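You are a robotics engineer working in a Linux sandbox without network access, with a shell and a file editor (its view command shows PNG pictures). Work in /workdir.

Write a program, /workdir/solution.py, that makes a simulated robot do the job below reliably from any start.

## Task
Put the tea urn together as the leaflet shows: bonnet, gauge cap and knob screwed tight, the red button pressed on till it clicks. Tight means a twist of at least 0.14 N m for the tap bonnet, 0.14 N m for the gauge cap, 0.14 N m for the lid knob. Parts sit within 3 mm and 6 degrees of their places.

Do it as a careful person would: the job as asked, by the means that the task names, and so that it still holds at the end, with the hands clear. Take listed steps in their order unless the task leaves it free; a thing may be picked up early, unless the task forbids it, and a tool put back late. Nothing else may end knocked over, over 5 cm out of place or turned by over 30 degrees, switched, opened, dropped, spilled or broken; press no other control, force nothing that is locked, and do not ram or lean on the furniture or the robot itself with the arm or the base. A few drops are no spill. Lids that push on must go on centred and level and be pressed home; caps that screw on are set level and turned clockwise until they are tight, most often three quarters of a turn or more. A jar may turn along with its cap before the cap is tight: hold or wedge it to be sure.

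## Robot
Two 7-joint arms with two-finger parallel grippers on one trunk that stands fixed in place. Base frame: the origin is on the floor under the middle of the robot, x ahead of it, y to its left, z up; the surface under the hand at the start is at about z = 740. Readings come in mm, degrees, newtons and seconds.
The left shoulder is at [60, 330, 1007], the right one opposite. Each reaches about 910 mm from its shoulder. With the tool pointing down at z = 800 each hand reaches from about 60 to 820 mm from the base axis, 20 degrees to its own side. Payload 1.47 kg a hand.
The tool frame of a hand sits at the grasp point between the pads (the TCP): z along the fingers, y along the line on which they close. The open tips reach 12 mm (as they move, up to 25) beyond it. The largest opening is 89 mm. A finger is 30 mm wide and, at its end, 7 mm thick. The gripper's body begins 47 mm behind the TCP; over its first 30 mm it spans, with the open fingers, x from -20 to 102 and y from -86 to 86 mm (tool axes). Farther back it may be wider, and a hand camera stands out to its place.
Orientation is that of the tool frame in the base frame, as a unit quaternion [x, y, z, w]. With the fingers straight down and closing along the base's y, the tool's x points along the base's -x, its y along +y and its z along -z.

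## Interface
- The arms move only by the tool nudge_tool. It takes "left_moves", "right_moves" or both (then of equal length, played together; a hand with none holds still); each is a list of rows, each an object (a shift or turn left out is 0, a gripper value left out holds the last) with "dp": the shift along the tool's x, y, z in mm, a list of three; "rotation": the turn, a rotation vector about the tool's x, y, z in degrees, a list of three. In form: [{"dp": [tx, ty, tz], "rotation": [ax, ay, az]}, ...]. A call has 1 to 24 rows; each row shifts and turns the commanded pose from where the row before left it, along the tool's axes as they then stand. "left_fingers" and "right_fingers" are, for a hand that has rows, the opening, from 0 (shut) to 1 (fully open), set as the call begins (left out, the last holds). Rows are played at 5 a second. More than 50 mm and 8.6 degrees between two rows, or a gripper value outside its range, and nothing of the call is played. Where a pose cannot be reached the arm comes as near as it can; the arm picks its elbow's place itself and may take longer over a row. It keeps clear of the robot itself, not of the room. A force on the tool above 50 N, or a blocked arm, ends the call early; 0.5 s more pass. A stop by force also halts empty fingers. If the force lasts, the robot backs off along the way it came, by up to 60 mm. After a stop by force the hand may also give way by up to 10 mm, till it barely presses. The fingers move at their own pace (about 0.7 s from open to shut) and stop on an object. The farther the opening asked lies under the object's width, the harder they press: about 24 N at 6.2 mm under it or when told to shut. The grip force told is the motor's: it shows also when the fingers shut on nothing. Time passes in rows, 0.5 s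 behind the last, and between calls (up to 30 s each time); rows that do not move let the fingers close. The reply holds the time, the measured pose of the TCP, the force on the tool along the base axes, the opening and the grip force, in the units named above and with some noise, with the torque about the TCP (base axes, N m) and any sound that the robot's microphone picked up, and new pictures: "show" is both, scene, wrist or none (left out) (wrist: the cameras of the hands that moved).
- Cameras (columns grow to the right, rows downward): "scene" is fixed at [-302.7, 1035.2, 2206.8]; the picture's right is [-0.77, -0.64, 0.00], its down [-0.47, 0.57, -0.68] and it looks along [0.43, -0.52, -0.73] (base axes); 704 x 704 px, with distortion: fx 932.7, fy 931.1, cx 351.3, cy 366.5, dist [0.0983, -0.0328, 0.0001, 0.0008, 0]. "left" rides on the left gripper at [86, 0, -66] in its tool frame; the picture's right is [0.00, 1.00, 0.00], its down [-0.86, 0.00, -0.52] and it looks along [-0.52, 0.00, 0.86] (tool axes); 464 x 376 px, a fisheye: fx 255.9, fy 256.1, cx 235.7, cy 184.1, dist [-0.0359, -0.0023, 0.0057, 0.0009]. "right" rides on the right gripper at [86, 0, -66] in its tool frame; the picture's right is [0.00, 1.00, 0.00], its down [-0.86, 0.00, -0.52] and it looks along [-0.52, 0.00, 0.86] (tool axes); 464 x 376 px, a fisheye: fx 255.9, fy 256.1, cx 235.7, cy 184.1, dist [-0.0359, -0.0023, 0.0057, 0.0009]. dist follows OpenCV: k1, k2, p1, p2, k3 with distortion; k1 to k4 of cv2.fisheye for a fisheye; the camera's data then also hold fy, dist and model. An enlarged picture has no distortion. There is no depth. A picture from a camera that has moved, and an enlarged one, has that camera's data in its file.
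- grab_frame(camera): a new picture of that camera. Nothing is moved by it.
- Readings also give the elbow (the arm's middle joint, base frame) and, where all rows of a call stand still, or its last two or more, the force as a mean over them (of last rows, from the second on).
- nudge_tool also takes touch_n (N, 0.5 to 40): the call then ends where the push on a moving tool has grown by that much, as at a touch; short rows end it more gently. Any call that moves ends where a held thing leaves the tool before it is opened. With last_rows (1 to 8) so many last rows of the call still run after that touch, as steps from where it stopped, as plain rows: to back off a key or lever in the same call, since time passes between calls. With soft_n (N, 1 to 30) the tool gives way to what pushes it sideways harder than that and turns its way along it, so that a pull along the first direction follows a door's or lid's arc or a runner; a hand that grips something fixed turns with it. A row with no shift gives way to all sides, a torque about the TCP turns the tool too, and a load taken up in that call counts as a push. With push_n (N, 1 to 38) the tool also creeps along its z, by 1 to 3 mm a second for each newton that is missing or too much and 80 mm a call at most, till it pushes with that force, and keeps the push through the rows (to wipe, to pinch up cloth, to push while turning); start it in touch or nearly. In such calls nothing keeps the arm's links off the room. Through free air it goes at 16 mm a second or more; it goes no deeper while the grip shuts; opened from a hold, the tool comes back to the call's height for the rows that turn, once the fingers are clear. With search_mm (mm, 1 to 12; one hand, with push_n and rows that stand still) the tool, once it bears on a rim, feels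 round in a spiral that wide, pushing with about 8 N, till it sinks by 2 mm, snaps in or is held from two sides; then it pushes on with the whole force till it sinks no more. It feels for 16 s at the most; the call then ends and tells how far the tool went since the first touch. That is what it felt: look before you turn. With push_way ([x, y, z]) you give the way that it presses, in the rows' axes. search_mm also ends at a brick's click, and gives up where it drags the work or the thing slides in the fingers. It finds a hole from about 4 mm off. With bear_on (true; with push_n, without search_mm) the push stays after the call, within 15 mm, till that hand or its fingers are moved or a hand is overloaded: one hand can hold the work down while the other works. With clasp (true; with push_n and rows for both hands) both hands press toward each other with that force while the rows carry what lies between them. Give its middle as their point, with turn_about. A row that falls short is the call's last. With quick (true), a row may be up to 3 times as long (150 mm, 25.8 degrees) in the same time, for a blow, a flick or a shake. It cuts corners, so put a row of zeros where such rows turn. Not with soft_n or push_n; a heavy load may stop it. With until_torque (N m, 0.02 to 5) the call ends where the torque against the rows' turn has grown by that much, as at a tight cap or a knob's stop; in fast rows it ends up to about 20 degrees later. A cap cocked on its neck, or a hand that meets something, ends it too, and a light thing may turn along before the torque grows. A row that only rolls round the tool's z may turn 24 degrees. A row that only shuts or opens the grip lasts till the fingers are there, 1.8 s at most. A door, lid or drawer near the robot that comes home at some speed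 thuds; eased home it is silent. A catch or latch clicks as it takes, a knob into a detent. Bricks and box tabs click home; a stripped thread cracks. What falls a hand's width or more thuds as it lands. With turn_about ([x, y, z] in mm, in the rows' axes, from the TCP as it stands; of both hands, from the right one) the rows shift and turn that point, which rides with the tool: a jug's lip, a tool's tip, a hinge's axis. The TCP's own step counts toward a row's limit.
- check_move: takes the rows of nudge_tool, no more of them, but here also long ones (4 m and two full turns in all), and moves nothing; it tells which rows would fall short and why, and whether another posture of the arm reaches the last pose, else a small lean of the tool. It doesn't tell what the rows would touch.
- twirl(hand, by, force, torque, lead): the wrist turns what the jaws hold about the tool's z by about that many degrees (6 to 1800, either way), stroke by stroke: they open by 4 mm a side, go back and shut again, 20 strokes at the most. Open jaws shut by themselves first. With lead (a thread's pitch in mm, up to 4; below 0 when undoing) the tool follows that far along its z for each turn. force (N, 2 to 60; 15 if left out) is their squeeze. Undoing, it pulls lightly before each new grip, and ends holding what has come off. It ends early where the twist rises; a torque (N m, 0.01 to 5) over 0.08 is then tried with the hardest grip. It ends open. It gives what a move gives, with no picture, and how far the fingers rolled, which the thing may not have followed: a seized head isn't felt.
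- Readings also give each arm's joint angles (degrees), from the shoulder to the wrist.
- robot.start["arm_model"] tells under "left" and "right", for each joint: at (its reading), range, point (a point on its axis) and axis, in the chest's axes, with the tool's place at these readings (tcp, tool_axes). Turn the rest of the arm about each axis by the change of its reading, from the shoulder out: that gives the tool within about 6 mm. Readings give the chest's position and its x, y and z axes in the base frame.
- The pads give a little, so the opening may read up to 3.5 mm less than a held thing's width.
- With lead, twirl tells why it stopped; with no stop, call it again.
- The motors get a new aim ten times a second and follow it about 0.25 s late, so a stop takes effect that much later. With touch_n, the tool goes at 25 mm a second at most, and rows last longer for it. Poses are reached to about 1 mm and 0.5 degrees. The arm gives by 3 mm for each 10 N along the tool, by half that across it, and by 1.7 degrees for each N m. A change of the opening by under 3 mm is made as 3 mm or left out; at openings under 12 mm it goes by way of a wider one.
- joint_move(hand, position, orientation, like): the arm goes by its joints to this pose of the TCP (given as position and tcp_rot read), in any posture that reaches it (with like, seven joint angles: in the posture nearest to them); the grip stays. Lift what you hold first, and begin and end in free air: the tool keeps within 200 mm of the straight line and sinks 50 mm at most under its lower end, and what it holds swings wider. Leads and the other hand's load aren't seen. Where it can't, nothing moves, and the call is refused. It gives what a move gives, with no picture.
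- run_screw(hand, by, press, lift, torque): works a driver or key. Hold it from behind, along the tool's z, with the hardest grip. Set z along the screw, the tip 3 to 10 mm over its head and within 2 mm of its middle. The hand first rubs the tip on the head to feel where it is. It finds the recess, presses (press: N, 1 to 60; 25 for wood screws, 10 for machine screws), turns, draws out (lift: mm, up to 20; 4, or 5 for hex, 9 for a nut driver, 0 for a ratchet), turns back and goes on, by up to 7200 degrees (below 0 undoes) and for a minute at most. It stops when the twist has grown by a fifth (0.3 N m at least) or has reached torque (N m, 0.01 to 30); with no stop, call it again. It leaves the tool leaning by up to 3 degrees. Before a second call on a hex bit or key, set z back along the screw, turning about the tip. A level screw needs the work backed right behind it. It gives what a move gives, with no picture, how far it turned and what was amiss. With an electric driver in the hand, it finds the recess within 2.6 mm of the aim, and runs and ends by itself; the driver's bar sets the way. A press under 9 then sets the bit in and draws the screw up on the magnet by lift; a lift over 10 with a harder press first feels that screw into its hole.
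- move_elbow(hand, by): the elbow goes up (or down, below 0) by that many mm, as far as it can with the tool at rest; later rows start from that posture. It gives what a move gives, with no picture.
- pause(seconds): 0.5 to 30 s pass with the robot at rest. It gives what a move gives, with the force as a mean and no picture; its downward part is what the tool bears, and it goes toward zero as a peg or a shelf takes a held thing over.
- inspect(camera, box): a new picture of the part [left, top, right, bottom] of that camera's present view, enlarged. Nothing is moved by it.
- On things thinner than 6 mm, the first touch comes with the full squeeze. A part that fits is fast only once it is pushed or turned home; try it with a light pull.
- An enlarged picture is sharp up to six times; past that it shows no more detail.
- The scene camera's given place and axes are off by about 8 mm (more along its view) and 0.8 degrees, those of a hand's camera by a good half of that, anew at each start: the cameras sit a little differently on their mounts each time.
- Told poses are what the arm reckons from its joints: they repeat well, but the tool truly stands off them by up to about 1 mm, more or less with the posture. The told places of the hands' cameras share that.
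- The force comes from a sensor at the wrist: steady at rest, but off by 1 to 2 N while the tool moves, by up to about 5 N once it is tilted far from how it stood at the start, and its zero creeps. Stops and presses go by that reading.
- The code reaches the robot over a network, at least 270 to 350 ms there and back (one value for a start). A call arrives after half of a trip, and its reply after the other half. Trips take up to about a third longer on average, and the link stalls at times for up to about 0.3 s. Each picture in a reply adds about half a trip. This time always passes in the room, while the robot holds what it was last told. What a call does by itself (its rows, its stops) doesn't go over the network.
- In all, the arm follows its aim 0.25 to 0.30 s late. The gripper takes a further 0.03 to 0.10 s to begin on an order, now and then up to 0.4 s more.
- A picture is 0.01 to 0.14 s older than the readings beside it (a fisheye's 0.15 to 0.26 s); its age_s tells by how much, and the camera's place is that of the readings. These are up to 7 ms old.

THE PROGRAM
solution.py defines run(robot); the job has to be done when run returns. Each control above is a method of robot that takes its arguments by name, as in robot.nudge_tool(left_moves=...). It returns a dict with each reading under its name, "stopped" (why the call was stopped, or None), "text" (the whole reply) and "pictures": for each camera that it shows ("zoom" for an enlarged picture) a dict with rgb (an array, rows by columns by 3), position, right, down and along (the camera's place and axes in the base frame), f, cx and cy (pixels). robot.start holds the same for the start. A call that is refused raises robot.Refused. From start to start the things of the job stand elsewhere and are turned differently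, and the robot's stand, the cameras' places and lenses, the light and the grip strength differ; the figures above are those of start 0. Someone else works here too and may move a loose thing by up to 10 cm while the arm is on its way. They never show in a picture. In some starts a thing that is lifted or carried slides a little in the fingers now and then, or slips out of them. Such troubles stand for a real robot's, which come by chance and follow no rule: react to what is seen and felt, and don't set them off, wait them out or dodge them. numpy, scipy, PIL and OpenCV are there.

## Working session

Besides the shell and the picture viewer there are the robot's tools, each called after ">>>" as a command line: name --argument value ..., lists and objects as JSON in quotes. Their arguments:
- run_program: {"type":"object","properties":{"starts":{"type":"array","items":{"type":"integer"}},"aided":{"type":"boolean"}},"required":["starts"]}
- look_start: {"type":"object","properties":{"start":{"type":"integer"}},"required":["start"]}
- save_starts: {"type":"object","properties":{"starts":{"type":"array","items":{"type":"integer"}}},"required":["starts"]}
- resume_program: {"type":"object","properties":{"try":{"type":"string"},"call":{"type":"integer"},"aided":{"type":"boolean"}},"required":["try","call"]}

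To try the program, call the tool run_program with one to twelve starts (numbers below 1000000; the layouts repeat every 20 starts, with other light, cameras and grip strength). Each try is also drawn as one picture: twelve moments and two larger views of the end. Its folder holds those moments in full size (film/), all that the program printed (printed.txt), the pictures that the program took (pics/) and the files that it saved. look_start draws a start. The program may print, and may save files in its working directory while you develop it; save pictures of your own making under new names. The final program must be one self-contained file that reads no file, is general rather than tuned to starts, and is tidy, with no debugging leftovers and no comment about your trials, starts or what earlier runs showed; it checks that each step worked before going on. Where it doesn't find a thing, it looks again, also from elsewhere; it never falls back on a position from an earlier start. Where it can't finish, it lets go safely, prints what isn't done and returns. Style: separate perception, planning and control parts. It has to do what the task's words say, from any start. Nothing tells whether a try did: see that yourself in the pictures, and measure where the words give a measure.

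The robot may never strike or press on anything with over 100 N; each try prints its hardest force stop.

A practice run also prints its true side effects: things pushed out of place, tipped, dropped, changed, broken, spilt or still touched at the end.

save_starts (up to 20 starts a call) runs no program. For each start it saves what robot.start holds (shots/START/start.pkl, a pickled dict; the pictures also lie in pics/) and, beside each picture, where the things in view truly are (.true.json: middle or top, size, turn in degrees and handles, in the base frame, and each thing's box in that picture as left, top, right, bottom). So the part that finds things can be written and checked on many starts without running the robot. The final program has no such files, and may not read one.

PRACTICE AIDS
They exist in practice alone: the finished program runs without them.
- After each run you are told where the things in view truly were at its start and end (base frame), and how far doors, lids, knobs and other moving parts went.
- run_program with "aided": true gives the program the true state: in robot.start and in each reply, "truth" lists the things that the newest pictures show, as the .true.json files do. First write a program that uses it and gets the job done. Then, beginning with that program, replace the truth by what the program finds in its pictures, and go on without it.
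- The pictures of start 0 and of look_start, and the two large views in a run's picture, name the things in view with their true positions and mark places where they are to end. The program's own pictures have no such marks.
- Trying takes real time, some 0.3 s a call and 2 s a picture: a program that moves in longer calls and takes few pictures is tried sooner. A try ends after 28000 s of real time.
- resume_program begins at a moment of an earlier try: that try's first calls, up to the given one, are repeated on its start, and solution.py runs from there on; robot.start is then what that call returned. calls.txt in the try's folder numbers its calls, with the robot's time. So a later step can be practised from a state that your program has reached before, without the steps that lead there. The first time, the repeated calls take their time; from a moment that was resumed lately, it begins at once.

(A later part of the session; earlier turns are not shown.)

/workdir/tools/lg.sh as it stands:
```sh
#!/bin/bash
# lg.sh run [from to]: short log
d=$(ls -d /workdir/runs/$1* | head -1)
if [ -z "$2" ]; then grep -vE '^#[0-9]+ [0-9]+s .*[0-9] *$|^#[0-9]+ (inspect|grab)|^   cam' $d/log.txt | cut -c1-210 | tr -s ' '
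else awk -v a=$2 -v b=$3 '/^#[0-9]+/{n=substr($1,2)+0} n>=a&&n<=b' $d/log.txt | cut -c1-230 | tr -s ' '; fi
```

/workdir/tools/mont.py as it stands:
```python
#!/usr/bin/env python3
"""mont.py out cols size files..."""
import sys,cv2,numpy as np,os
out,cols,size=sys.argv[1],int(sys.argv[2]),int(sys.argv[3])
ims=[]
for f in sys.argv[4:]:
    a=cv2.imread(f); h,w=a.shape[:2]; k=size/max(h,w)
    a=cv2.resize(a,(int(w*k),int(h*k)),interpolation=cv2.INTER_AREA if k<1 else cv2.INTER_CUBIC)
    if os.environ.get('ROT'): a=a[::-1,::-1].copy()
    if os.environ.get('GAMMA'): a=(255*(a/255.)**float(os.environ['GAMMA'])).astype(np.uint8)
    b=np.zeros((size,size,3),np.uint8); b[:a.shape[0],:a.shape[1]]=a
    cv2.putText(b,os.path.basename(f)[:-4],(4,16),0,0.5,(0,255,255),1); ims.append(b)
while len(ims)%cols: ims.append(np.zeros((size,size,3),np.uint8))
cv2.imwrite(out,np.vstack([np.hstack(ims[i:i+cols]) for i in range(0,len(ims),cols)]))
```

>>> run_program --starts '[20,21,22,23,24,25,26,27,28,29,31,33]' --aided true

```text
start 20: the program ran to its end; ended at 474 s after 264 calls; force stops 0; side effects: none; picture: runs/019_start20/film.png
truly, at the start (base frame, mm): drip pan middle [683.0, 403.0, 750.0], turned 112.0 degrees; drip grid middle [343.0, 351.0, 753.0], turned -9.0 degrees; tap plunger middle [479.0, 464.0, 763.0], turned -73.0 degrees; tap spring middle [573.0, -245.0, 746.0], turned 177.0 degrees; gauge tube middle [694.0, -327.0, 822.0], turned -84.0 degrees; pump stem middle [431.0, 355.0, 801.0], turned -149.0 degrees; leaf basket middle [645.0, 268.0, 762.0], turned 28.0 degrees; white filter disc middle [344.0, 230.0, 756.0], turned 2.0 degrees; water spreader middle [485.0, 243.0, 748.0], turned -90.0 degrees; sealing ring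 middle [425.0, -421.0, 745.0], turned -96.0 degrees; urn lid middle [413.0, -193.0, 759.0], turned -15.0 degrees; tap bonnet middle [302.0, -5.0, 748.0], turned 59.0 degrees; red tap button middle [712.0, 115.0, 747.0], turned 52.0 degrees; gauge cap middle [747.0, -434.0, 754.0], turned -143.0 degrees; lid knob middle [603.0, -192.0, 751.0], turned -129.0 degrees; tea urn middle [510.0, 32.0, 868.0], turned -90.0 degrees
truly, at the end (base frame, mm): drip pan middle [414.0, 50.0, 756.0], turned 90.0 degrees; drip grid middle [421.0, 50.0, 772.0], turned 90.0 degrees; tap plunger middle [332.0, 446.0, 747.0], turned -117.0 degrees; tap spring middle [573.0, -245.0, 746.0], turned 177.0 degrees; gauge tube middle [694.0, -327.0, 822.0], turned -84.0 degrees; pump stem middle [431.0, 355.0, 801.0], turned -149.0 degrees; leaf basket middle [645.0, 268.0, 762.0], turned 28.0 degrees; white filter disc middle [344.0, 230.0, 756.0], turned 2.0 degrees; water spreader middle [485.0, 243.0, 748.0], turned -90.0 degrees; sealing ring middle [425.0, -421.0, 745.0], turned -96.0 degrees; urn lid middle [413.0, -193.0, 759.0], turned -15.0 degrees; tap bonnet middle [302.0, -5.0, 748.0], turned 59.0 degrees; red tap button middle [712.0, 115.0, 747.0], turned 52.0 degrees; gauge cap middle [747.0, -434.0, 754.0], turned -143.0 degrees; lid knob middle [603.0, -192.0, 751.0], turned -129.0 degrees; empty tier middle [485.0, -610.0, 765.0], turned -90.0 degrees
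drip pan: the drip pan meets something 13 mm above the table
drip pan: the drip pan meets something 13 mm above the table
tap plunger: the tap plunger rests 4 mm above its seat
FAILED Trouble('the left arm was stopped: stopped (left hand): the held thing left the tool; the commanded pose is now the measured one')
fitted 2

start 21: the program ran to its end; ended at 743 s after 423 calls; force stops 0; side effects: urn pan is still touched; picture: runs/019_start21/film.png
truly, at the start (base frame, mm): drip pan middle [708.0, 409.0, 750.0], turned -175.0 degrees; drip grid middle [528.0, 411.0, 753.0], turned 29.0 degrees; tap plunger middle [419.0, 355.0, 763.0], turned -136.0 degrees; tap spring middle [695.0, -381.0, 746.0], turned 123.0 degrees; gauge tube middle [821.0, -487.0, 822.0], turned -72.0 degrees; pump stem middle [696.0, 209.0, 801.0], turned 16.0 degrees; leaf basket middle [578.0, 107.0, 762.0], turned 89.0 degrees; white filter disc middle [579.0, 292.0, 756.0], turned 165.0 degrees; water spreader middle [418.0, 168.0, 748.0], turned 88.0 degrees; sealing ring middle [461.0, -520.0, 745.0], turned 73.0 degrees; urn lid middle [504.0, -319.0, 759.0], turned -178.0 degrees; tap bonnet middle [629.0, -296.0, 748.0], turned 48.0 degrees; red tap button middle [362.0, -262.0, 747.0], turned 75.0 degrees; gauge cap middle [650.0, -536.0, 754.0], turned 151.0 degrees; lid knob middle [386.0, -201.0, 751.0], turned 89.0 degrees; tea urn middle [560.0, -68.0, 868.0], turned -90.0 degrees
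truly, at the end (base frame, mm): drip pan middle [289.0, 532.0, 1072.0], turned 0.0 degrees; drip grid middle [528.0, 411.0, 753.0], turned 29.0 degrees; tap plunger middle [419.0, 355.0, 763.0], turned -136.0 degrees; tap spring middle [695.0, -381.0, 746.0], turned 123.0 degrees; gauge tube middle [821.0, -487.0, 822.0], turned -72.0 degrees; pump stem middle [696.0, 209.0, 801.0], turned 16.0 degrees; leaf basket middle [578.0, 107.0, 762.0], turned 89.0 degrees; white filter disc middle [579.0, 292.0, 756.0], turned 165.0 degrees; water spreader middle [418.0, 168.0, 748.0], turned 88.0 degrees; sealing ring middle [461.0, -520.0, 745.0], turned 73.0 degrees; urn lid middle [504.0, -319.0, 759.0], turned -178.0 degrees; tap bonnet middle [629.0, -296.0, 748.0], turned 48.0 degrees; red tap button middle [362.0, -262.0, 747.0], turned 75.0 degrees; gauge cap middle [650.0, -536.0, 754.0], turned 151.0 degrees; lid knob middle [386.0, -201.0, 751.0], turned 89.0 degrees
drip pan: the drip pan meets something 13 mm above the table
drip pan: the drip pan meets something 13 mm above the table
drip pan: the drip pan meets something 13 mm above the table
drip pan: the drip pan meets something 13 mm above the table
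FAILED Trouble('the robot refused joint_move: it found no way there; nothing moved')
fitted 0

start 22: the program ran to its end; ended at 315 s after 164 calls; force stops 0; side effects: urn pan is still touched; picture: runs/019_start22/film.png
truly, at the start (base frame, mm): drip pan middle [607.0, 538.0, 750.0], turned 130.0 degrees; drip grid middle [403.0, 474.0, 753.0], turned -46.0 degrees; tap plunger middle [397.0, 183.0, 763.0], turned -159.0 degrees; tap spring middle [641.0, -375.0, 746.0], turned -115.0 degrees; gauge tube middle [598.0, -318.0, 822.0], turned -91.0 degrees; pump stem middle [680.0, 417.0, 801.0], turned -99.0 degrees; leaf basket middle [641.0, 238.0, 762.0], turned -178.0 degrees; white filter disc middle [560.0, 405.0, 756.0], turned -48.0 degrees; water spreader middle [502.0, 247.0, 748.0], turned -78.0 degrees; sealing ring middle [431.0, -402.0, 745.0], turned -30.0 degrees; urn lid middle [514.0, -181.0, 759.0], turned -83.0 degrees; tap bonnet middle [382.0, -213.0, 748.0], turned -21.0 degrees; red tap button middle [322.0, -167.0, 747.0], turned 167.0 degrees; gauge cap middle [708.0, -461.0, 754.0], turned -164.0 degrees; lid knob middle [643.0, -116.0, 751.0], turned -158.0 degrees; tea urn middle [510.0, 32.0, 868.0], turned -90.0 degrees
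truly, at the end (base frame, mm): drip pan middle [290.0, 538.0, 1064.0], turned -180.0 degrees; drip grid middle [403.0, 474.0, 753.0], turned -46.0 degrees; tap spring middle [641.0, -375.0, 746.0], turned -115.0 degrees; gauge tube middle [598.0, -318.0, 822.0], turned -91.0 degrees; pump stem middle [680.0, 417.0, 801.0], turned -99.0 degrees; leaf basket middle [641.0, 238.0, 762.0], turned -178.0 degrees; white filter disc middle [560.0, 405.0, 756.0], turned -48.0 degrees; water spreader middle [502.0, 247.0, 748.0], turned -78.0 degrees; sealing ring middle [431.0, -402.0, 745.0], turned -30.0 degrees; urn lid middle [514.0, -181.0, 759.0], turned -83.0 degrees; tap bonnet middle [382.0, -213.0, 748.0], turned -21.0 degrees; red tap button middle [322.0, -167.0, 747.0], turned 167.0 degrees; gauge cap middle [708.0, -461.0, 754.0], turned -164.0 degrees; lid knob middle [643.0, -116.0, 751.0], turned -158.0 degrees; empty tier middle [485.0, -610.0, 765.0], turned -90.0 degrees
drip pan: the urn is not to be seen
drip pan: the drip pan meets something 11 mm above the table
FAILED Trouble('the drip pan meets something 4 mm above the table')
fitted 0

start 23: the program ran to its end; ended at 807 s after 454 calls; force stops 0; side effects: none; picture: runs/019_start23/film.png
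truly, at the start (base frame, mm): drip pan middle [376.0, 411.0, 750.0], turned 70.0 degrees; drip grid middle [365.0, 41.0, 753.0], turned -93.0 degrees; tap plunger middle [467.0, 24.0, 763.0], turned 117.0 degrees; gauge tube middle [676.0, -486.0, 822.0], turned -102.0 degrees; pump stem middle [703.0, -201.0, 801.0], turned -23.0 degrees; leaf basket middle [613.0, 71.0, 762.0], turned -94.0 degrees; white filter disc middle [415.0, 253.0, 756.0], turned 86.0 degrees; water spreader middle [566.0, 247.0, 748.0], turned 71.0 degrees; sealing ring middle [449.0, -558.0, 745.0], turned -92.0 degrees; urn lid middle [475.0, -340.0, 759.0], turned -86.0 degrees; tap bonnet middle [352.0, -345.0, 748.0], turned 128.0 degrees; red tap button middle [630.0, -415.0, 747.0], turned 96.0 degrees; gauge cap middle [674.0, -333.0, 754.0], turned 124.0 degrees; lid knob middle [734.0, -609.0, 751.0], turned -111.0 degrees; tea urn middle [510.0, -118.0, 868.0], turned -90.0 degrees
truly, at the end (base frame, mm): drip pan middle [386.0, 407.0, 750.0], turned 69.0 degrees; drip grid middle [365.0, 41.0, 753.0], turned -93.0 degrees; tap plunger middle [467.0, 24.0, 763.0], turned 117.0 degrees; tap spring middle [749.0, -278.0, 746.0], turned 109.0 degrees; gauge tube middle [676.0, -486.0, 822.0], turned -102.0 degrees; pump stem middle [703.0, -201.0, 801.0], turned -23.0 degrees; leaf basket middle [613.0, 71.0, 762.0], turned -94.0 degrees; white filter disc middle [415.0, 253.0, 756.0], turned 86.0 degrees; water spreader middle [566.0, 247.0, 748.0], turned 71.0 degrees; sealing ring middle [449.0, -558.0, 745.0], turned -92.0 degrees; urn lid middle [475.0, -340.0, 759.0], turned -86.0 degrees; tap bonnet middle [352.0, -345.0, 748.0], turned 128.0 degrees; red tap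 button middle [630.0, -415.0, 747.0], turned 96.0 degrees; gauge cap middle [674.0, -333.0, 754.0], turned 124.0 degrees; lid knob middle [734.0, -609.0, 751.0], turned -111.0 degrees; red tin lid middle [495.0, 689.0, 746.0], turned -90.0 degrees
drip pan: the drip pan meets something 13 mm above the table
drip pan: the drip pan meets something 13 mm above the table
drip pan: the drip pan meets something 13 mm above the table
drip pan: the drip pan meets something 13 mm above the table
drip pan: the drip pan meets something 13 mm above the table
drip pan: the drip pan meets something 13 mm above the table
drip pan: the drip pan meets something 13 mm above the table
FAILED Trouble('the drip pan could not be fitted')
fitted 0

start 24: the program ran to its end; ended at 341 s after 214 calls; force stops 0; side effects: none; picture: runs/019_start24/film.png
truly, at the start (base frame, mm): drip pan middle [535.0, 420.0, 750.0], turned -94.0 degrees; drip grid middle [535.0, 511.0, 753.0], turned -51.0 degrees; tap plunger middle [245.0, 148.0, 763.0], turned -160.0 degrees; tap spring middle [508.0, -418.0, 746.0], turned 137.0 degrees; gauge tube middle [564.0, -474.0, 822.0], turned -94.0 degrees; pump stem middle [606.0, 285.0, 801.0], turned 154.0 degrees; leaf basket middle [525.0, 175.0, 762.0], turned -90.0 degrees; white filter disc middle [390.0, 423.0, 756.0], turned 134.0 degrees; water spreader middle [337.0, 193.0, 748.0], turned -82.0 degrees; sealing ring middle [335.0, -485.0, 745.0], turned -96.0 degrees; urn lid middle [420.0, -282.0, 759.0], turned -93.0 degrees; tap bonnet middle [246.0, -288.0, 748.0], turned -18.0 degrees; red tap button middle [542.0, -295.0, 747.0], turned 149.0 degrees; gauge cap middle [667.0, -303.0, 754.0], turned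 -156.0 degrees; lid knob middle [591.0, -177.0, 751.0], turned -97.0 degrees; tea urn middle [410.0, -18.0, 868.0], turned -90.0 degrees
truly, at the end (base frame, mm): drip pan middle [535.0, 420.0, 750.0], turned -94.0 degrees; drip grid middle [535.0, 511.0, 753.0], turned -51.0 degrees; tap plunger middle [245.0, 148.0, 763.0], turned -160.0 degrees; tap spring middle [508.0, -418.0, 746.0], turned 137.0 degrees; gauge tube middle [564.0, -474.0, 822.0], turned -94.0 degrees; pump stem middle [606.0, 285.0, 801.0], turned 154.0 degrees; leaf basket middle [525.0, 175.0, 762.0], turned -90.0 degrees; white filter disc middle [390.0, 423.0, 756.0], turned 134.0 degrees; water spreader middle [337.0, 193.0, 748.0], turned -82.0 degrees; sealing ring middle [335.0, -485.0, 745.0], turned -96.0 degrees; urn lid middle [420.0, -282.0, 759.0], turned -93.0 degrees; tap bonnet middle [246.0, -288.0, 748.0], turned -18.0 degrees; red tap button middle [542.0, -295.0, 747.0], turned 149.0 degrees; gauge cap middle [667.0, -303.0, 754.0], turned -156.0 degrees; lid knob middle [591.0, -177.0, 751.0], turned -97.0 degrees; empty tier middle [385.0, -660.0, 765.0], turned -90.0 degrees
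drip pan: the urn's edges don't show clearly
drip pan: the urn's edges don't show clearly
drip pan: the urn's edges don't show clearly
drip pan: the urn's edges don't show clearly
drip pan: the urn's edges don't show clearly
drip pan: the urn's edges don't show clearly
drip pan: the urn's edges don't show clearly
FAILED Trouble('the drip pan could not be fitted')
fitted 0

start 25: the program ran to its end; ended at 1496 s after 790 calls; force stops 0; side effects: none; picture: runs/019_start25/film.png
truly, at the start (base frame, mm): drip pan middle [553.0, 449.0, 750.0], turned -17.0 degrees; drip grid middle [448.0, 489.0, 753.0], turned -117.0 degrees; tap plunger middle [602.0, 306.0, 763.0], turned 150.0 degrees; tap spring middle [241.0, -65.0, 746.0], turned 102.0 degrees; gauge tube middle [556.0, -339.0, 822.0], turned -117.0 degrees; pump stem middle [440.0, 375.0, 801.0], turned -138.0 degrees; leaf basket middle [533.0, 212.0, 762.0], turned -95.0 degrees; white filter disc middle [295.0, 397.0, 756.0], turned 35.0 degrees; water spreader middle [372.0, 218.0, 748.0], turned -85.0 degrees; sealing ring middle [293.0, -420.0, 745.0], turned 92.0 degrees; urn lid middle [352.0, -212.0, 759.0], turned -68.0 degrees; tap bonnet middle [722.0, -72.0, 748.0], turned 29.0 degrees; red tap button middle [607.0, 106.0, 747.0], turned -15.0 degrees; gauge cap middle [479.0, -371.0, 754.0], turned -128.0 degrees; lid knob middle [428.0, -429.0, 751.0], turned 5.0 degrees; tea urn middle [410.0, 32.0, 868.0], turned -90.0 degrees
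truly, at the end (base frame, mm): drip pan middle [312.0, 49.0, 756.0], turned 91.0 degrees; drip grid middle [317.0, 50.0, 772.0], turned 91.0 degrees; water spreader middle [461.0, 49.0, 958.0], turned -110.0 degrees; urn lid middle [460.0, 51.0, 1002.0], turned -40.0 degrees; tap bonnet middle [320.0, 49.0, 884.0], turned 4.0 degrees; red tap button middle [320.0, 49.0, 906.0], turned 175.0 degrees; lid knob middle [460.0, 51.0, 1023.0], turned 67.0 degrees; empty tier middle [385.0, -610.0, 765.0], turned -90.0 degrees; green chutney pot middle [483.0, -515.0, 753.0], turned -90.0 degrees; red pickle pot middle [557.0, -515.0, 753.0], turned -90.0 degrees; chapati tier middle [390.0, -775.0, 765.0], turned -90.0 degrees; curry tier middle [540.0, -635.0, 765.0], turned -90.0 degrees
tap bonnet: the robot refused joint_move: it found no way there; nothing moved
tap bonnet: the robot refused joint_move: it found no way there; nothing moved
tap bonnet: the tap bonnet is not where it was seen
tap bonnet: the robot refused joint_move: it found no way there; nothing moved
tap bonnet: the robot refused joint_move: it found no way there; nothing moved
fitted 15

start 26: the program ran to its end; ended at 394 s after 213 calls; force stops 0; side effects: urn pan is still touched; picture: runs/019_start26/film.png
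truly, at the start (base frame, mm): drip pan middle [561.0, 425.0, 750.0], turned 25.0 degrees; drip grid middle [448.0, 396.0, 753.0], turned -86.0 degrees; tap plunger middle [497.0, 225.0, 763.0], turned 141.0 degrees; tap spring middle [629.0, -70.0, 746.0], turned 115.0 degrees; gauge tube middle [718.0, -414.0, 822.0], turned -66.0 degrees; pump stem middle [590.0, 277.0, 801.0], turned -35.0 degrees; leaf basket middle [572.0, 119.0, 762.0], turned -88.0 degrees; white filter disc middle [352.0, 276.0, 756.0], turned -63.0 degrees; water spreader middle [421.0, 129.0, 748.0], turned -91.0 degrees; sealing ring middle [452.0, -497.0, 745.0], turned 90.0 degrees; urn lid middle [458.0, -306.0, 759.0], turned -79.0 degrees; tap bonnet middle [284.0, -169.0, 748.0], turned 143.0 degrees; red tap button middle [614.0, -373.0, 747.0], turned 162.0 degrees; gauge cap middle [325.0, -345.0, 754.0], turned 176.0 degrees; lid knob middle [630.0, -500.0, 751.0], turned 107.0 degrees; tea urn middle [460.0, -68.0, 868.0], turned -90.0 degrees
truly, at the end (base frame, mm): drip pan middle [290.0, 532.0, 1068.0], turned 180.0 degrees; drip grid middle [448.0, 396.0, 753.0], turned -86.0 degrees; tap plunger middle [497.0, 225.0, 763.0], turned 141.0 degrees; tap spring middle [629.0, -70.0, 746.0], turned 115.0 degrees; gauge tube middle [718.0, -414.0, 822.0], turned -66.0 degrees; pump stem middle [590.0, 277.0, 801.0], turned -35.0 degrees; leaf basket middle [572.0, 119.0, 762.0], turned -88.0 degrees; white filter disc middle [352.0, 276.0, 756.0], turned -63.0 degrees; water spreader middle [421.0, 129.0, 748.0], turned -91.0 degrees; sealing ring middle [452.0, -497.0, 745.0], turned 90.0 degrees; urn lid middle [458.0, -306.0, 759.0], turned -79.0 degrees; tap bonnet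 middle [284.0, -169.0, 748.0], turned 143.0 degrees; red tap button middle [614.0, -373.0, 747.0], turned 162.0 degrees; gauge cap middle [325.0, -345.0, 754.0], turned 176.0 degrees; lid knob middle [630.0, -500.0, 751.0], turned 107.0 degrees; empty tier middle [435.0, -710.0, 765.0], turned -90.0 degrees
drip pan: the drip pan meets something 13 mm above the table
drip pan: the drip pan meets something 13 mm above the table
FAILED Trouble('the drip pan meets something 4 mm above the table')
fitted 0

start 27: the program ran to its end; ended at 671 s after 390 calls; force stops 0; side effects: urn pan is still touched; picture: runs/019_start27/film.png
truly, at the start (base frame, mm): drip pan middle [315.0, 408.0, 750.0], turned 162.0 degrees; drip grid middle [313.0, 253.0, 753.0], turned -5.0 degrees; tap plunger middle [228.0, 104.0, 763.0], turned -159.0 degrees; tap spring middle [201.0, -162.0, 746.0], turned 90.0 degrees; gauge tube middle [673.0, -446.0, 822.0], turned -84.0 degrees; pump stem middle [544.0, 324.0, 801.0], turned -176.0 degrees; leaf basket middle [671.0, -103.0, 762.0], turned -13.0 degrees; white filter disc middle [417.0, 321.0, 756.0], turned -90.0 degrees; water spreader middle [456.0, 132.0, 748.0], turned 23.0 degrees; sealing ring middle [325.0, -507.0, 745.0], turned 169.0 degrees; urn lid middle [340.0, -290.0, 759.0], turned -98.0 degrees; tap bonnet middle [286.0, 80.0, 748.0], turned 136.0 degrees; red tap button middle [588.0, -230.0, 747.0], turned -7.0 degrees; gauge cap middle [541.0, -209.0, 754.0], turned -114.0 degrees; lid knob middle [550.0, -321.0, 751.0], turned 72.0 degrees; tea urn middle [410.0, -68.0, 868.0], turned -90.0 degrees
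truly, at the end (base frame, mm): drip pan middle [290.0, 531.0, 1067.0], turned 0.0 degrees; drip grid middle [313.0, 253.0, 753.0], turned -5.0 degrees; tap plunger middle [228.0, 104.0, 763.0], turned -159.0 degrees; tap spring middle [201.0, -162.0, 746.0], turned 90.0 degrees; gauge tube middle [673.0, -446.0, 822.0], turned -84.0 degrees; pump stem middle [544.0, 324.0, 801.0], turned -176.0 degrees; leaf basket middle [671.0, -103.0, 762.0], turned -13.0 degrees; white filter disc middle [417.0, 321.0, 756.0], turned -90.0 degrees; water spreader middle [456.0, 132.0, 748.0], turned 23.0 degrees; sealing ring middle [325.0, -507.0, 745.0], turned 169.0 degrees; urn lid middle [340.0, -290.0, 759.0], turned -98.0 degrees; tap bonnet middle [286.0, 80.0, 748.0], turned 136.0 degrees; red tap button middle [588.0, -230.0, 747.0], turned -7.0 degrees; gauge cap middle [541.0, -209.0, 754.0], turned -114.0 degrees; lid knob middle [550.0, -321.0, 751.0], turned 72.0 degrees; empty tier middle [385.0, -710.0, 765.0], turned -90.0 degrees
drip pan: the drip pan meets something 12 mm above the table
drip pan: the drip pan meets something 13 mm above the table
drip pan: the drip pan meets something 13 mm above the table
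drip pan: the drip pan meets something 12 mm above the table
drip pan: the drip pan meets something 13 mm above the table
FAILED Trouble('the drip pan meets something 10 mm above the table')
fitted 0

start 28: the program ran to its end; ended at 709 s after 362 calls; force stops 0; side effects: urn pan is still touched; picture: runs/019_start28/film.png
truly, at the start (base frame, mm): drip pan middle [614.0, 453.0, 750.0], turned 1.0 degrees; drip grid middle [412.0, 581.0, 753.0], turned -108.0 degrees; tap plunger middle [268.0, 227.0, 763.0], turned 1.0 degrees; tap spring middle [227.0, 35.0, 746.0], turned -55.0 degrees; gauge tube middle [564.0, -198.0, 822.0], turned -82.0 degrees; pump stem middle [607.0, 48.0, 801.0], turned -16.0 degrees; leaf basket middle [411.0, 263.0, 762.0], turned -84.0 degrees; white filter disc middle [325.0, 430.0, 756.0], turned -143.0 degrees; water spreader middle [504.0, 410.0, 748.0], turned 81.0 degrees; sealing ring middle [302.0, -369.0, 745.0], turned 5.0 degrees; urn lid middle [366.0, -139.0, 759.0], turned -85.0 degrees; tap bonnet middle [487.0, -114.0, 748.0], turned 93.0 degrees; red tap button middle [246.0, -147.0, 747.0], turned 138.0 degrees; gauge cap middle [632.0, -356.0, 754.0], turned -77.0 degrees; lid knob middle [508.0, -341.0, 751.0], turned -108.0 degrees; tea urn middle [410.0, 82.0, 868.0], turned -90.0 degrees
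truly, at the end (base frame, mm): drip pan middle [290.0, 544.0, 1079.0], turned -180.0 degrees; drip grid middle [412.0, 581.0, 753.0], turned -108.0 degrees; tap plunger middle [268.0, 227.0, 763.0], turned 1.0 degrees; tap spring middle [227.0, 35.0, 746.0], turned -55.0 degrees; gauge tube middle [564.0, -198.0, 822.0], turned -82.0 degrees; pump stem middle [607.0, 48.0, 801.0], turned -16.0 degrees; leaf basket middle [411.0, 263.0, 762.0], turned -84.0 degrees; white filter disc middle [325.0, 430.0, 756.0], turned -143.0 degrees; water spreader middle [504.0, 410.0, 748.0], turned 81.0 degrees; sealing ring middle [302.0, -369.0, 745.0], turned 5.0 degrees; urn lid middle [366.0, -139.0, 759.0], turned -85.0 degrees; tap bonnet middle [487.0, -114.0, 748.0], turned 93.0 degrees; red tap button middle [246.0, -147.0, 747.0], turned 138.0 degrees; gauge cap middle [632.0, -356.0, 754.0], turned -77.0 degrees; lid knob middle [508.0, -341.0, 751.0], turned -108.0 degrees; empty tier middle [385.0, -560.0, 765.0], turned -90.0 degrees
drip pan: the drip pan meets something 13 mm above the table
drip pan: the drip pan meets something 13 mm above the table
drip pan: the robot refused joint_move: it found no way there; nothing moved
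drip pan: the robot refused joint_move: it found no way there; nothing moved
drip pan: the drip pan meets something 13 mm above the table
drip pan: the drip pan meets something 13 mm above the table
drip pan: the robot refused joint_move: it found no way there; nothing moved
FAILED Trouble('the drip pan meets something 5 mm above the table')
fitted 0

start 29: the program ran to its end; ended at 772 s after 389 calls; force stops 0; side effects: none; picture: runs/019_start29/film.png
truly, at the start (base frame, mm): drip pan middle [566.0, 450.0, 750.0], turned -86.0 degrees; drip grid middle [256.0, 266.0, 753.0], turned 160.0 degrees; tap plunger middle [275.0, 176.0, 763.0], turned -60.0 degrees; tap spring middle [518.0, -217.0, 746.0], turned 147.0 degrees; gauge tube middle [581.0, -417.0, 822.0], turned -98.0 degrees; pump stem middle [369.0, 497.0, 801.0], turned -99.0 degrees; leaf basket middle [589.0, 234.0, 762.0], turned -94.0 degrees; white filter disc middle [437.0, 345.0, 756.0], turned 154.0 degrees; water spreader middle [399.0, 176.0, 748.0], turned -94.0 degrees; sealing ring middle [339.0, -479.0, 745.0], turned -10.0 degrees; urn lid middle [365.0, -243.0, 759.0], turned -62.0 degrees; tap bonnet middle [236.0, 117.0, 748.0], turned 74.0 degrees; red tap button middle [643.0, -32.0, 747.0], turned 64.0 degrees; gauge cap middle [630.0, -495.0, 754.0], turned 140.0 degrees; lid knob middle [697.0, -222.0, 751.0], turned -154.0 degrees; tea urn middle [410.0, -18.0, 868.0], turned -90.0 degrees
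truly, at the end (base frame, mm): drip pan middle [320.0, -1.0, 756.0], turned -90.0 degrees; drip grid middle [315.0, 235.0, 753.0], turned -169.0 degrees; tap plunger middle [275.0, 176.0, 763.0], turned -60.0 degrees; tap spring middle [518.0, -217.0, 746.0], turned 147.0 degrees; gauge tube middle [581.0, -417.0, 822.0], turned -98.0 degrees; pump stem middle [369.0, 497.0, 801.0], turned -99.0 degrees; leaf basket middle [589.0, 234.0, 762.0], turned -94.0 degrees; white filter disc middle [437.0, 345.0, 756.0], turned 154.0 degrees; water spreader middle [399.0, 176.0, 748.0], turned -94.0 degrees; sealing ring middle [339.0, -479.0, 745.0], turned -10.0 degrees; urn lid middle [365.0, -243.0, 759.0], turned -62.0 degrees; tap bonnet middle [236.0, 117.0, 748.0], turned 74.0 degrees; red tap button middle [643.0, -32.0, 747.0], turned 64.0 degrees; gauge cap middle [630.0, -495.0, 754.0], turned 140.0 degrees; lid knob middle [697.0, -222.0, 751.0], turned -154.0 degrees; empty tier middle [385.0, -660.0, 765.0], turned -90.0 degrees
drip grid: the left hand was stopped: stopped in row 4 (left hand): the held thing left the tool; the commanded pose is now the measured one
drip grid: the fingers didn't get down beside the drip grid
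drip grid: the fingers didn't get down beside the drip grid
drip grid: the fingers didn't get down beside the drip grid
drip grid: the fingers didn't get down beside the drip grid
drip grid: the fingers didn't get down beside the drip grid
drip grid: the fingers didn't get down beside the drip grid
FAILED Trouble('the drip grid could not be fitted')
fitted 1

start 31: the program ran to its end; ended at 757 s after 412 calls; force stops 0; side effects: none; picture: runs/019_start31/film.png
truly, at the start (base frame, mm): drip pan middle [650.0, 348.0, 750.0], turned 56.0 degrees; drip grid middle [495.0, 234.0, 753.0], turned -164.0 degrees; tap plunger middle [638.0, -132.0, 763.0], turned -17.0 degrees; tap spring middle [524.0, -494.0, 746.0], turned 39.0 degrees; gauge tube middle [608.0, -481.0, 822.0], turned -91.0 degrees; pump stem middle [507.0, 413.0, 801.0], turned 178.0 degrees; leaf basket middle [633.0, 186.0, 762.0], turned -163.0 degrees; white filter disc middle [323.0, 307.0, 756.0], turned 176.0 degrees; water spreader middle [458.0, 119.0, 748.0], turned -90.0 degrees; sealing ring middle [378.0, -516.0, 745.0], turned 45.0 degrees; urn lid middle [481.0, -279.0, 759.0], turned -95.0 degrees; tap bonnet middle [359.0, -239.0, 748.0], turned -173.0 degrees; red tap button middle [662.0, -328.0, 747.0], turned 44.0 degrees; gauge cap middle [655.0, -219.0, 754.0], turned 87.0 degrees; lid knob middle [741.0, -403.0, 751.0], turned -42.0 degrees; tea urn middle [460.0, -68.0, 868.0], turned -90.0 degrees
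truly, at the end (base frame, mm): drip pan middle [290.0, 205.0, 750.0], turned 91.0 degrees; drip grid middle [495.0, 234.0, 753.0], turned -164.0 degrees; tap plunger middle [638.0, -132.0, 763.0], turned -17.0 degrees; tap spring middle [524.0, -494.0, 746.0], turned 39.0 degrees; gauge tube middle [608.0, -481.0, 822.0], turned -91.0 degrees; pump stem middle [507.0, 413.0, 801.0], turned 178.0 degrees; leaf basket middle [633.0, 186.0, 762.0], turned -163.0 degrees; white filter disc middle [323.0, 307.0, 756.0], turned 176.0 degrees; water spreader middle [458.0, 119.0, 748.0], turned -90.0 degrees; sealing ring middle [378.0, -516.0, 745.0], turned 45.0 degrees; urn lid middle [481.0, -279.0, 759.0], turned -95.0 degrees; tap bonnet middle [359.0, -239.0, 748.0], turned -173.0 degrees; red tap button middle [662.0, -328.0, 747.0], turned 44.0 degrees; gauge cap middle [655.0, -219.0, 754.0], turned 87.0 degrees; lid knob middle [741.0, -403.0, 751.0], turned -42.0 degrees; empty tier middle [435.0, -710.0, 765.0], turned -90.0 degrees
drip pan: the drip pan meets something 13 mm above the table
drip pan: the drip pan meets something 13 mm above the table
drip pan: the fingers didn't get down beside the drip pan
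drip pan: the robot refused joint_move: it found no way there; nothing moved
drip pan: the drip pan meets something 13 mm above the table
drip pan: the drip pan meets something 13 mm above the table
FAILED Trouble('the drip pan could not be fitted')
fitted 0

start 33: the program ran to its end; ended at 1488 s after 782 calls; force stops 0; side effects: none; picture: runs/019_start33/film.png
truly, at the start (base frame, mm): drip pan middle [660.0, 401.0, 750.0], turned -40.0 degrees; drip grid middle [371.0, 119.0, 753.0], turned 12.0 degrees; tap plunger middle [470.0, 74.0, 763.0], turned -118.0 degrees; tap spring middle [652.0, -431.0, 746.0], turned 168.0 degrees; gauge tube middle [718.0, -504.0, 822.0], turned -58.0 degrees; pump stem middle [373.0, 236.0, 801.0], turned 165.0 degrees; leaf basket middle [655.0, 206.0, 762.0], turned -86.0 degrees; white filter disc middle [414.0, 343.0, 756.0], turned -180.0 degrees; water spreader middle [515.0, 160.0, 748.0], turned 92.0 degrees; sealing ring middle [396.0, -531.0, 745.0], turned 90.0 degrees; urn lid middle [498.0, -272.0, 759.0], turned -88.0 degrees; tap bonnet middle [749.0, -19.0, 748.0], turned -66.0 degrees; red tap button middle [692.0, -399.0, 747.0], turned 137.0 degrees; gauge cap middle [627.0, -215.0, 754.0], turned 123.0 degrees; lid knob middle [451.0, -405.0, 751.0], turned 52.0 degrees; tea urn middle [510.0, -68.0, 868.0], turned -90.0 degrees
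truly, at the end (base frame, mm): drip pan middle [420.0, -51.0, 756.0], turned -90.0 degrees; drip grid middle [421.0, -51.0, 771.0], turned -90.0 degrees; gauge tube middle [559.0, -160.0, 933.0], turned -25.0 degrees; water spreader middle [560.0, -51.0, 958.0], turned 66.0 degrees; urn lid middle [561.0, -50.0, 1002.0], turned -84.0 degrees; tap bonnet middle [420.0, -50.0, 884.0], turned 37.0 degrees; red tap button middle [420.0, -49.0, 906.0], turned -38.0 degrees; gauge cap middle [559.0, -160.0, 1002.0], turned 127.0 degrees; lid knob middle [561.0, -50.0, 1023.0], turned 92.0 degrees; empty tier middle [485.0, -710.0, 765.0], turned -90.0 degrees
tap plunger: the tap plunger rests 9 mm above its seat
tap bonnet: the fingers didn't get down beside the tap bonnet
tap bonnet: the fingers didn't get down beside the tap bonnet
gauge cap: the gauge cap meets something 256 mm above the table
fitted 15
```

```bash
cd /workdir && for s in 23 33 20; do echo "== $s"; tools/lg.sh 019_start$s | grep -v "^spot\|STOP in row\|TEXT" | awk '/=== state.*(plunger)/{exit} {print}' | cut -c1-150 | awk '/gate/{c++; if(c>3 && !/False/) {next}} !/gate/{c=0} {print}' | head -n 48; done
```

```text
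== 23
rim [562. -98. 740.] 0.5607953667640686
cal [-4.28 2.54 -7.66] [ 0.01 0.27 -0.37] [ 560.65 -101.32 740. ] -0.24935739554626227 0.7396159172058105
rim [ 560.65 -101.32 740. ] 1.0
cal [-2.46 3.41 3.33] [ 0.49 -0.09 -0.14] [560.21 -99.77 740. ] -0.005922726568200638 0.830437183380127
=== state 64 surveyed cpu 25
plan drip pan left pitch 32 yaw 162 -> -0 risk 3 cost 23 spot None
 fit 1 at [376.96 410.92 740. ] d [-2.05 -1.64 0. ] [ 0. 0. -2.23] sup 0.89
 TRUTH look drip pan [376.0, 411.0, 750.0] z [740.0, 760.0] tilt 0 yaw 70.0 age 0
 gap 56.0 27.9 [ 0.4 -0.1 -0.1]
 fit 2 at [393.84 -99.93 783.1 ] d [3.07 0.2 0.43] [ 0.1 -0.64 0.26] sup 0.90
 fit 3 at [ 393.93 -100.13 783.15] d [3.15 0. 0.48] [ 0. -0.73 -0. ] sup 0.91
 fit 4 at [394.05 -99.93 783.08] d [ 0.13 0.2 -0.07] [0.09 0.07 0.29] sup 0.89
 inhand drip pan 0.90 0.89 [3.28 0.2 0.41] [ 0.09 -0.66 0.29]
 fit 5 at [ 559.06 -103.19 740. ] d [-1.36 -2.65 0. ] [0. 0. 0.] sup 0.53
 TRUTH hover drip pan [393.0, -100.0, 793.0] z [782.0, 803.0] tilt 0 yaw -90.0 age 0
 held [393.71 -99.91 793.1 ] tilt 0.8
 gate 12.0 (0, 0) True [ 411.66 -103.11 13.33] [0.3 0. 0.3]
 gate 12.0 (-1, 0) True [ 410.42 -103.19 13.29] [0.1 0.2 0.5]
 gate 12.0 (1, 0) True [ 412.96 -102.91 13.13] [-0.1 0.1 0.7]
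 pull False 19.42874918739153 [-0.2 0.8 -0.2]
TROUBLE drip pan the drip pan meets something 13 mm above the table
 gate 8.0 (0, 0) True [377.27 410.99 0.34] [0.4 0.5 0.8]
plan drip pan left pitch 32 yaw 160 -> -0 risk 3 cost 23 spot None
 fit 6 at [379. 410.72 740. ] d [-1.72 -0.35 0. ] [ 0. 0. -0.25] sup 0.88
 TRUTH look drip pan [378.0, 411.0, 750.0] z [740.0, 760.0] tilt 0 yaw 69.0 age 0
 gap 56.0 28.4 [0.1 0.5 0.3]
 fit 7 at [ 392.82 -100.79 782.8 ] d [ 1.58 -0.17 0.31] [-0.1 -0.51 -0.13] sup 0.90
 fit 8 at [ 392.62 -100.62 782.9 ] d [ 1.38 -0. 0.41] [-0. -0.49 0. ] sup 0.89
 fit 9 at [ 392.86 -100.79 782.8 ] d [ 0.24 -0.17 -0.09] [-0.1 -0.04 -0.14] sup 0.90
 inhand drip pan 0.90 0.90 [ 1.63 -0.17 0.32] [-0.1 -0.53 -0.14]
 fit 10 at [ 559.04 -103.22 740. ] d [-1.39 -2.68 0. ] [0. 0. 0.] sup 0.58
 TRUTH hover drip pan [391.0, -101.0, 793.0] z [783.0, 803.0] tilt 0 yaw -90.0 age 0
 held [ 392.73 -100.78 792.8 ] tilt 0.5
 gate 12.0 (0, 0) True [ 411.64 -103.7 13.42] [-0.5 0.4 0.6]
 gate 12.0 (-1, 0) True [ 410.58 -103.78 13.48] [-0.3 0.8 0.8]
 gate 12.0 (1, 0) True [ 412.88 -103.6 13.38] [-0.4 0.5 0.6]
 pull False 20.91423458770589 [-0.4 0.3 -0.2]
TROUBLE drip pan the drip pan meets something 13 mm above the table
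 gate 8.0 (0, 0) True [378.29 410.48 0.28] [0. 0.3 0.9]
plan drip pan left pitch 32 yaw 160 -> -0 risk 3 cost 23 spot None
 fit 11 at [379.69 410.33 740. ] d [-1.36 -0.35 0. ] [ 0. 0. -0.16] sup 0.95
 TRUTH look drip pan [379.0, 410.0, 750.0] z [740.0, 760.0] tilt 0 yaw 70.0 age 0
 gap 56.0 28.0 [0.1 0.3 0.3]
 fit 12 at [ 392.68 -100.47 783.38] d [1.93 0.04 0.66] [-0.04 -0.73 0.26] sup 0.93
 fit 13 at [ 392.52 -100.51 783.45] d [1.77 0. 0.73] [-0. -0.7 -0. ] sup 0.89
 fit 14 at [ 392.6 -100.46 783.41] d [ 0.08 0.04 -0.04] [-0.05 -0.01 0.24] sup 0.92
 inhand drip pan 0.93 0.92 [1.85 0.04 0.7 ] [-0.05 -0.71 0.24]
 fit 15 at [ 559.76 -103.63 740. ] d [-0.66 -3.09 0. ] [0. 0. 0.] sup 0.64
== 33
rim [562. -50. 740.] 0.44057193398475647
cal [-4.07 -0.43 -8.53] [ 0.09 -0.58 0.18] [559.66 -50.13 740. ] -0.39042918415698297 0.869101881980896
rim [559.66 -50.13 740. ] 1.0
cal [ 4.68 -2.04 0.07] [-0.14 0.53 -0.29] [559.4 -50.23 740. ] -0.07089149902605908 0.8539798855781555
=== state 64 surveyed cpu 26
plan drip pan left pitch 32 yaw 48 -> -0 risk 8 cost 28 spot None
 fit 1 at [658.12 399.82 740. ] d [-0.68 1.24 0. ] [0. 0. 2.] sup 0.89
 TRUTH look drip pan [660.0, 401.0, 750.0] z [740.0, 760.0] tilt 0 yaw -40.0 age 0
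 gap 56.1 27.4 [ 0.4 -0.6 -0.3]
 fit 2 at [392.57 -49.51 783.32] d [3.07 0.22 0.25] [ 0.17 -0.46 0.19] sup 0.91
 fit 3 at [393.03 -49.74 783.29] d [3.53 0. 0.21] [ 0. -0.6 0. ] sup 0.90
 fit 4 at [393.01 -49.54 783.26] d [-0.02 0.2 -0.03] [0.14 0.06 0.27] sup 0.91
 inhand drip pan 0.91 0.91 [3.5 0.2 0.19] [ 0.14 -0.54 0.27]
 fit 5 at [557.99 -53.02 740. ] d [-1.53 -2.84 0. ] [ 0. 0. -0.] sup 0.63
 TRUTH hover drip pan [392.0, -50.0, 793.0] z [783.0, 803.0] tilt 0 yaw -90.0 age 0
 held [392.47 -49.48 793.32] tilt 0.6
 gate 12.0 (0, 0) True [410.04 -52.99 12.99] [ 0.4 -0.2 0.5]
 gate 12.0 (-1, 0) True [409.04 -52.69 13.09] [-0.1 -0.2 0.4]
 gate 12.0 (1, 0) True [410.74 -53.09 13.09] [ 0.2 -0.1 0.6]
 slid True [421.71 -50.06 745.97] [ 0. 0.3 -0.2]
 fit 6 at [418.51 -49.76 746.52] d [-1.02 -0.14 0.52] [0. 0. 0.42] sup 0.86
CHECK drip pan [-1.02 -0.14 0.52] 0.86
 TRUTH end drip pan [420.0, -51.0, 756.0] z [746.0, 766.0] tilt 0 yaw -90.0 age 0
=== state 109 drip grid cpu 28
plan drip grid left pitch 0 yaw 102 -> -180 risk 4 cost 6 spot [340. 120. 740.]
 fit 7 at [371.34 118.25 740. ] d [-1.01 -1.15 0. ] [ 0. 0. -0.26] sup 0.87
 TRUTH look drip grid [371.0, 119.0, 753.0] z [740.0, 767.0] tilt 0 yaw 12.0 age 0
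 gap 16.1 27.7 [ 0.1 -0.4 0.1]
 gate 8.0 (0, 0) True [339.7 119.78 -0.27] [ 0.3 -0.6 0.3]
plan drip grid left pitch 28 yaw -180 -> -0 risk 3 cost 21 spot None
 fit 8 at [339.03 119.1 740. ] d [0.67 0.68 0. ] [0. 0. 0.12] sup 0.93
 TRUTH look drip grid [339.0, 119.0, 753.0] z [740.0, 767.0] tilt 0 yaw 90.0 age 0
 gap 16.1 28.0 [ 0.1 -0.6 0.1]
 fit 9 at [390.14 -49.61 794.89] d [0.08 0.08 0.52] [ 0.11 -0.54 -0.12] sup 0.62
 fit 10 at [387.61 -49.68 794.84] d [-2.45 0. 0.48] [0. 1.13 0. ] sup 0.69
 fit 11 at [388.71 -49.59 794.98] d [1.09 0.09 0.15] [ 0.12 -0.9 -0.04] sup 0.81
 inhand drip grid 0.62 0.81 [-1.35 0.09 0.62] [ 0.12 0.23 -0.04]
 fit 12 at [419.31 -50.38 746. ] d [-0.22 -0.76 0. ] [ 0. 0. -0.] sup 0.86
 TRUTH hover drip grid [391.0, -50.0, 808.0] z [795.0, 822.0] tilt 0 yaw -90.0 age 0
 held [388.74 -49.66 808.48] tilt 0.3
 gate 26.0 (0, 0) True [418.4 -50.69 10.24] [ 0.5 -0.9 0.6]
 fit 13 at [419.64 -51.47 748.96] d [ 0.12 -1.85 -1.04] [ 0. 0. -1.91] sup 0.60
CHECK drip grid [ 0.12 -1.85 -1.04] 0.60
 TRUTH end drip grid [422.0, -51.0, 771.0] z [750.0, 793.0] tilt 15 yaw -90.0 age 0
== 20
rim [558. 46. 740.] 0.3902289867401123
cal [-1.79 -3.31 1.48] [-0.64 0.24 0.21] [560.06 50.83 740. ] -0.020187635972606997 0.7372711300849915
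rim [560.06 50.83 740. ] 1.0
cal [-0.94 0.45 10.82] [-0.38 -0.12 -0.09] [558.75 49.58 740. ] -0.1020423669981962 0.8261321187019348
=== state 65 surveyed cpu 25
plan drip pan left pitch 32 yaw 24 -> -0 risk 13 cost 35 spot None
 fit 1 at [682.14 402.16 740. ] d [0.6 1. 0. ] [ 0. 0. -2.1] sup 0.95
 TRUTH look drip pan [683.0, 403.0, 750.0] z [740.0, 760.0] tilt 0 yaw 112.0 age 0
 gap 56.0 27.5 [ 0.5 -0.1 -0.7]
 fit 2 at [390.74 50.51 782.63] d [ 1.61 -0.04 -0.08] [ 0.02 -0.29 -0.19] sup 0.88
 fit 3 at [391.08 50.56 782.58] d [ 1.94 0. -0.13] [-0. -0.37 0. ] sup 0.88
 fit 4 at [391.12 50.51 782.58] d [ 0.04 -0.05 -0. ] [ 0.01 -0.01 -0.14] sup 0.88
 inhand drip pan 0.88 0.88 [ 1.98 -0.05 -0.13] [ 0.01 -0.38 -0.14]
 fit 5 at [557.52 46.71 740. ] d [-1.88 -3.5 0. ] [ 0. 0. -0.] sup 0.64
 TRUTH hover drip pan [391.0, 51.0, 792.0] z [782.0, 803.0] tilt 0 yaw 90.0 age 0
 held [390.72 50.53 792.63] tilt 0.2
 gate 12.0 (0, 0) True [410.21 46.37 13.19] [ 0.6 -0.2 -0.4]
 gate 12.0 (-1, 0) True [408.74 46.47 13.13] [ 0.6 -0.4 0. ]
 gate 12.0 (1, 0) True [410.74 46.47 13.13] [ 0.9 -0.1 -0.3]
 pull False 19.830519784499643 [ 0.6 0.1 -1.4]
TROUBLE drip pan the drip pan meets something 13 mm above the table
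 gate 8.0 (0, 0) True [683.85 401.78 -0.09] [ 0.3 -0.6 -0.6]
plan drip pan left pitch 32 yaw 22 -> -0 risk 12 cost 34 spot None
 fit 6 at [682.04 400.46 740. ] d [-2.17 -0.55 0. ] [0. 0. 0.3] sup 0.91
 TRUTH look drip pan [684.0, 402.0, 750.0] z [740.0, 760.0] tilt 0 yaw 112.0 age 0
 gap 56.0 27.8 [ 0.5 0. -1. ]
 fit 7 at [393.23 50.26 781.99] d [3.27 0.25 0.23] [ 0.17 -0.5 0.24] sup 0.88
 fit 8 at [393.36 50. 782.11] d [3.4 0. 0.35] [ 0. -0.71 0. ] sup 0.81
 fit 9 at [393.57 50.26 781.94] d [ 0.21 0.26 -0.17] [0.15 0.13 0.32] sup 0.88
 inhand drip pan 0.88 0.88 [3.61 0.26 0.18] [ 0.15 -0.58 0.32]
 fit 10 at [560.92 46.9 740. ] d [ 1.52 -3.3 0. ] [ 0. 0. -0.] sup 0.60
 TRUTH hover drip pan [393.0, 50.0, 792.0] z [782.0, 802.0] tilt 0 yaw 90.0 age 0
 held [393.13 50.21 791.99] tilt 0.7
 gate 12.0 (0, 0) True [413.56 47.14 13.02] [ 0.5 0.3 -0.8]
 gate 12.0 (-1, 0) True [412.18 46.23 13.56] [ 0.5 -0.1 -0.6]
 gate 12.0 (1, 0) True [414.78 47.03 13.66] [ 0.7 0. -0.8]
 pull False 19.8106174577689 [ 0.6 0. -1.2]
TROUBLE drip pan the drip pan meets something 13 mm above the table
 gate 8.0 (0, 0) True [684.12 400. -0.33] [ 0.6 -0.2 -0.7]
plan drip pan left pitch 32 yaw 22 -> -0 risk 13 cost 35 spot None
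 fit 11 at [684.1 398.93 740. ] d [-0.42 -0.98 0. ] [0. 0. 0.27] sup 0.68
 TRUTH look drip pan [684.0, 400.0, 750.0] z [740.0, 760.0] tilt 0 yaw 112.0 age 0
 gap 56.0 28.0 [ 0.6 0. -1.5]
 fit 12 at [390.36 51.15 781.75] d [1.09 0.21 0.38] [ 0.12 -0.55 0.32] sup 0.86
 fit 13 at [390.23 50.94 781.87] d [0.96 0. 0.49] [ 0. -0.65 -0. ] sup 0.81
 fit 14 at [390.35 51.15 781.77] d [ 0.12 0.21 -0.1 ] [0.13 0.1 0.3 ] sup 0.86
 inhand drip pan 0.86 0.86 [1.08 0.21 0.39] [ 0.13 -0.55 0.3 ]
 fit 15 at [560.03 47.63 740. ] d [ 0.63 -2.57 0. ] [ 0. 0. -0.] sup 0.68
```

```bash
cd /workdir && python3 tools/mont.py view/a.png 3 600 runs/019_start23/fit_*_5.jpg runs/019_start20/fit_*_5.jpg runs/019_start33/fit_*_5.jpg runs/019_start33/fit_*_9.jpg runs/019_start33/fit_*_11.jpg runs/019_start33/fit_*_13.jpg
```

```text
(no output)
```

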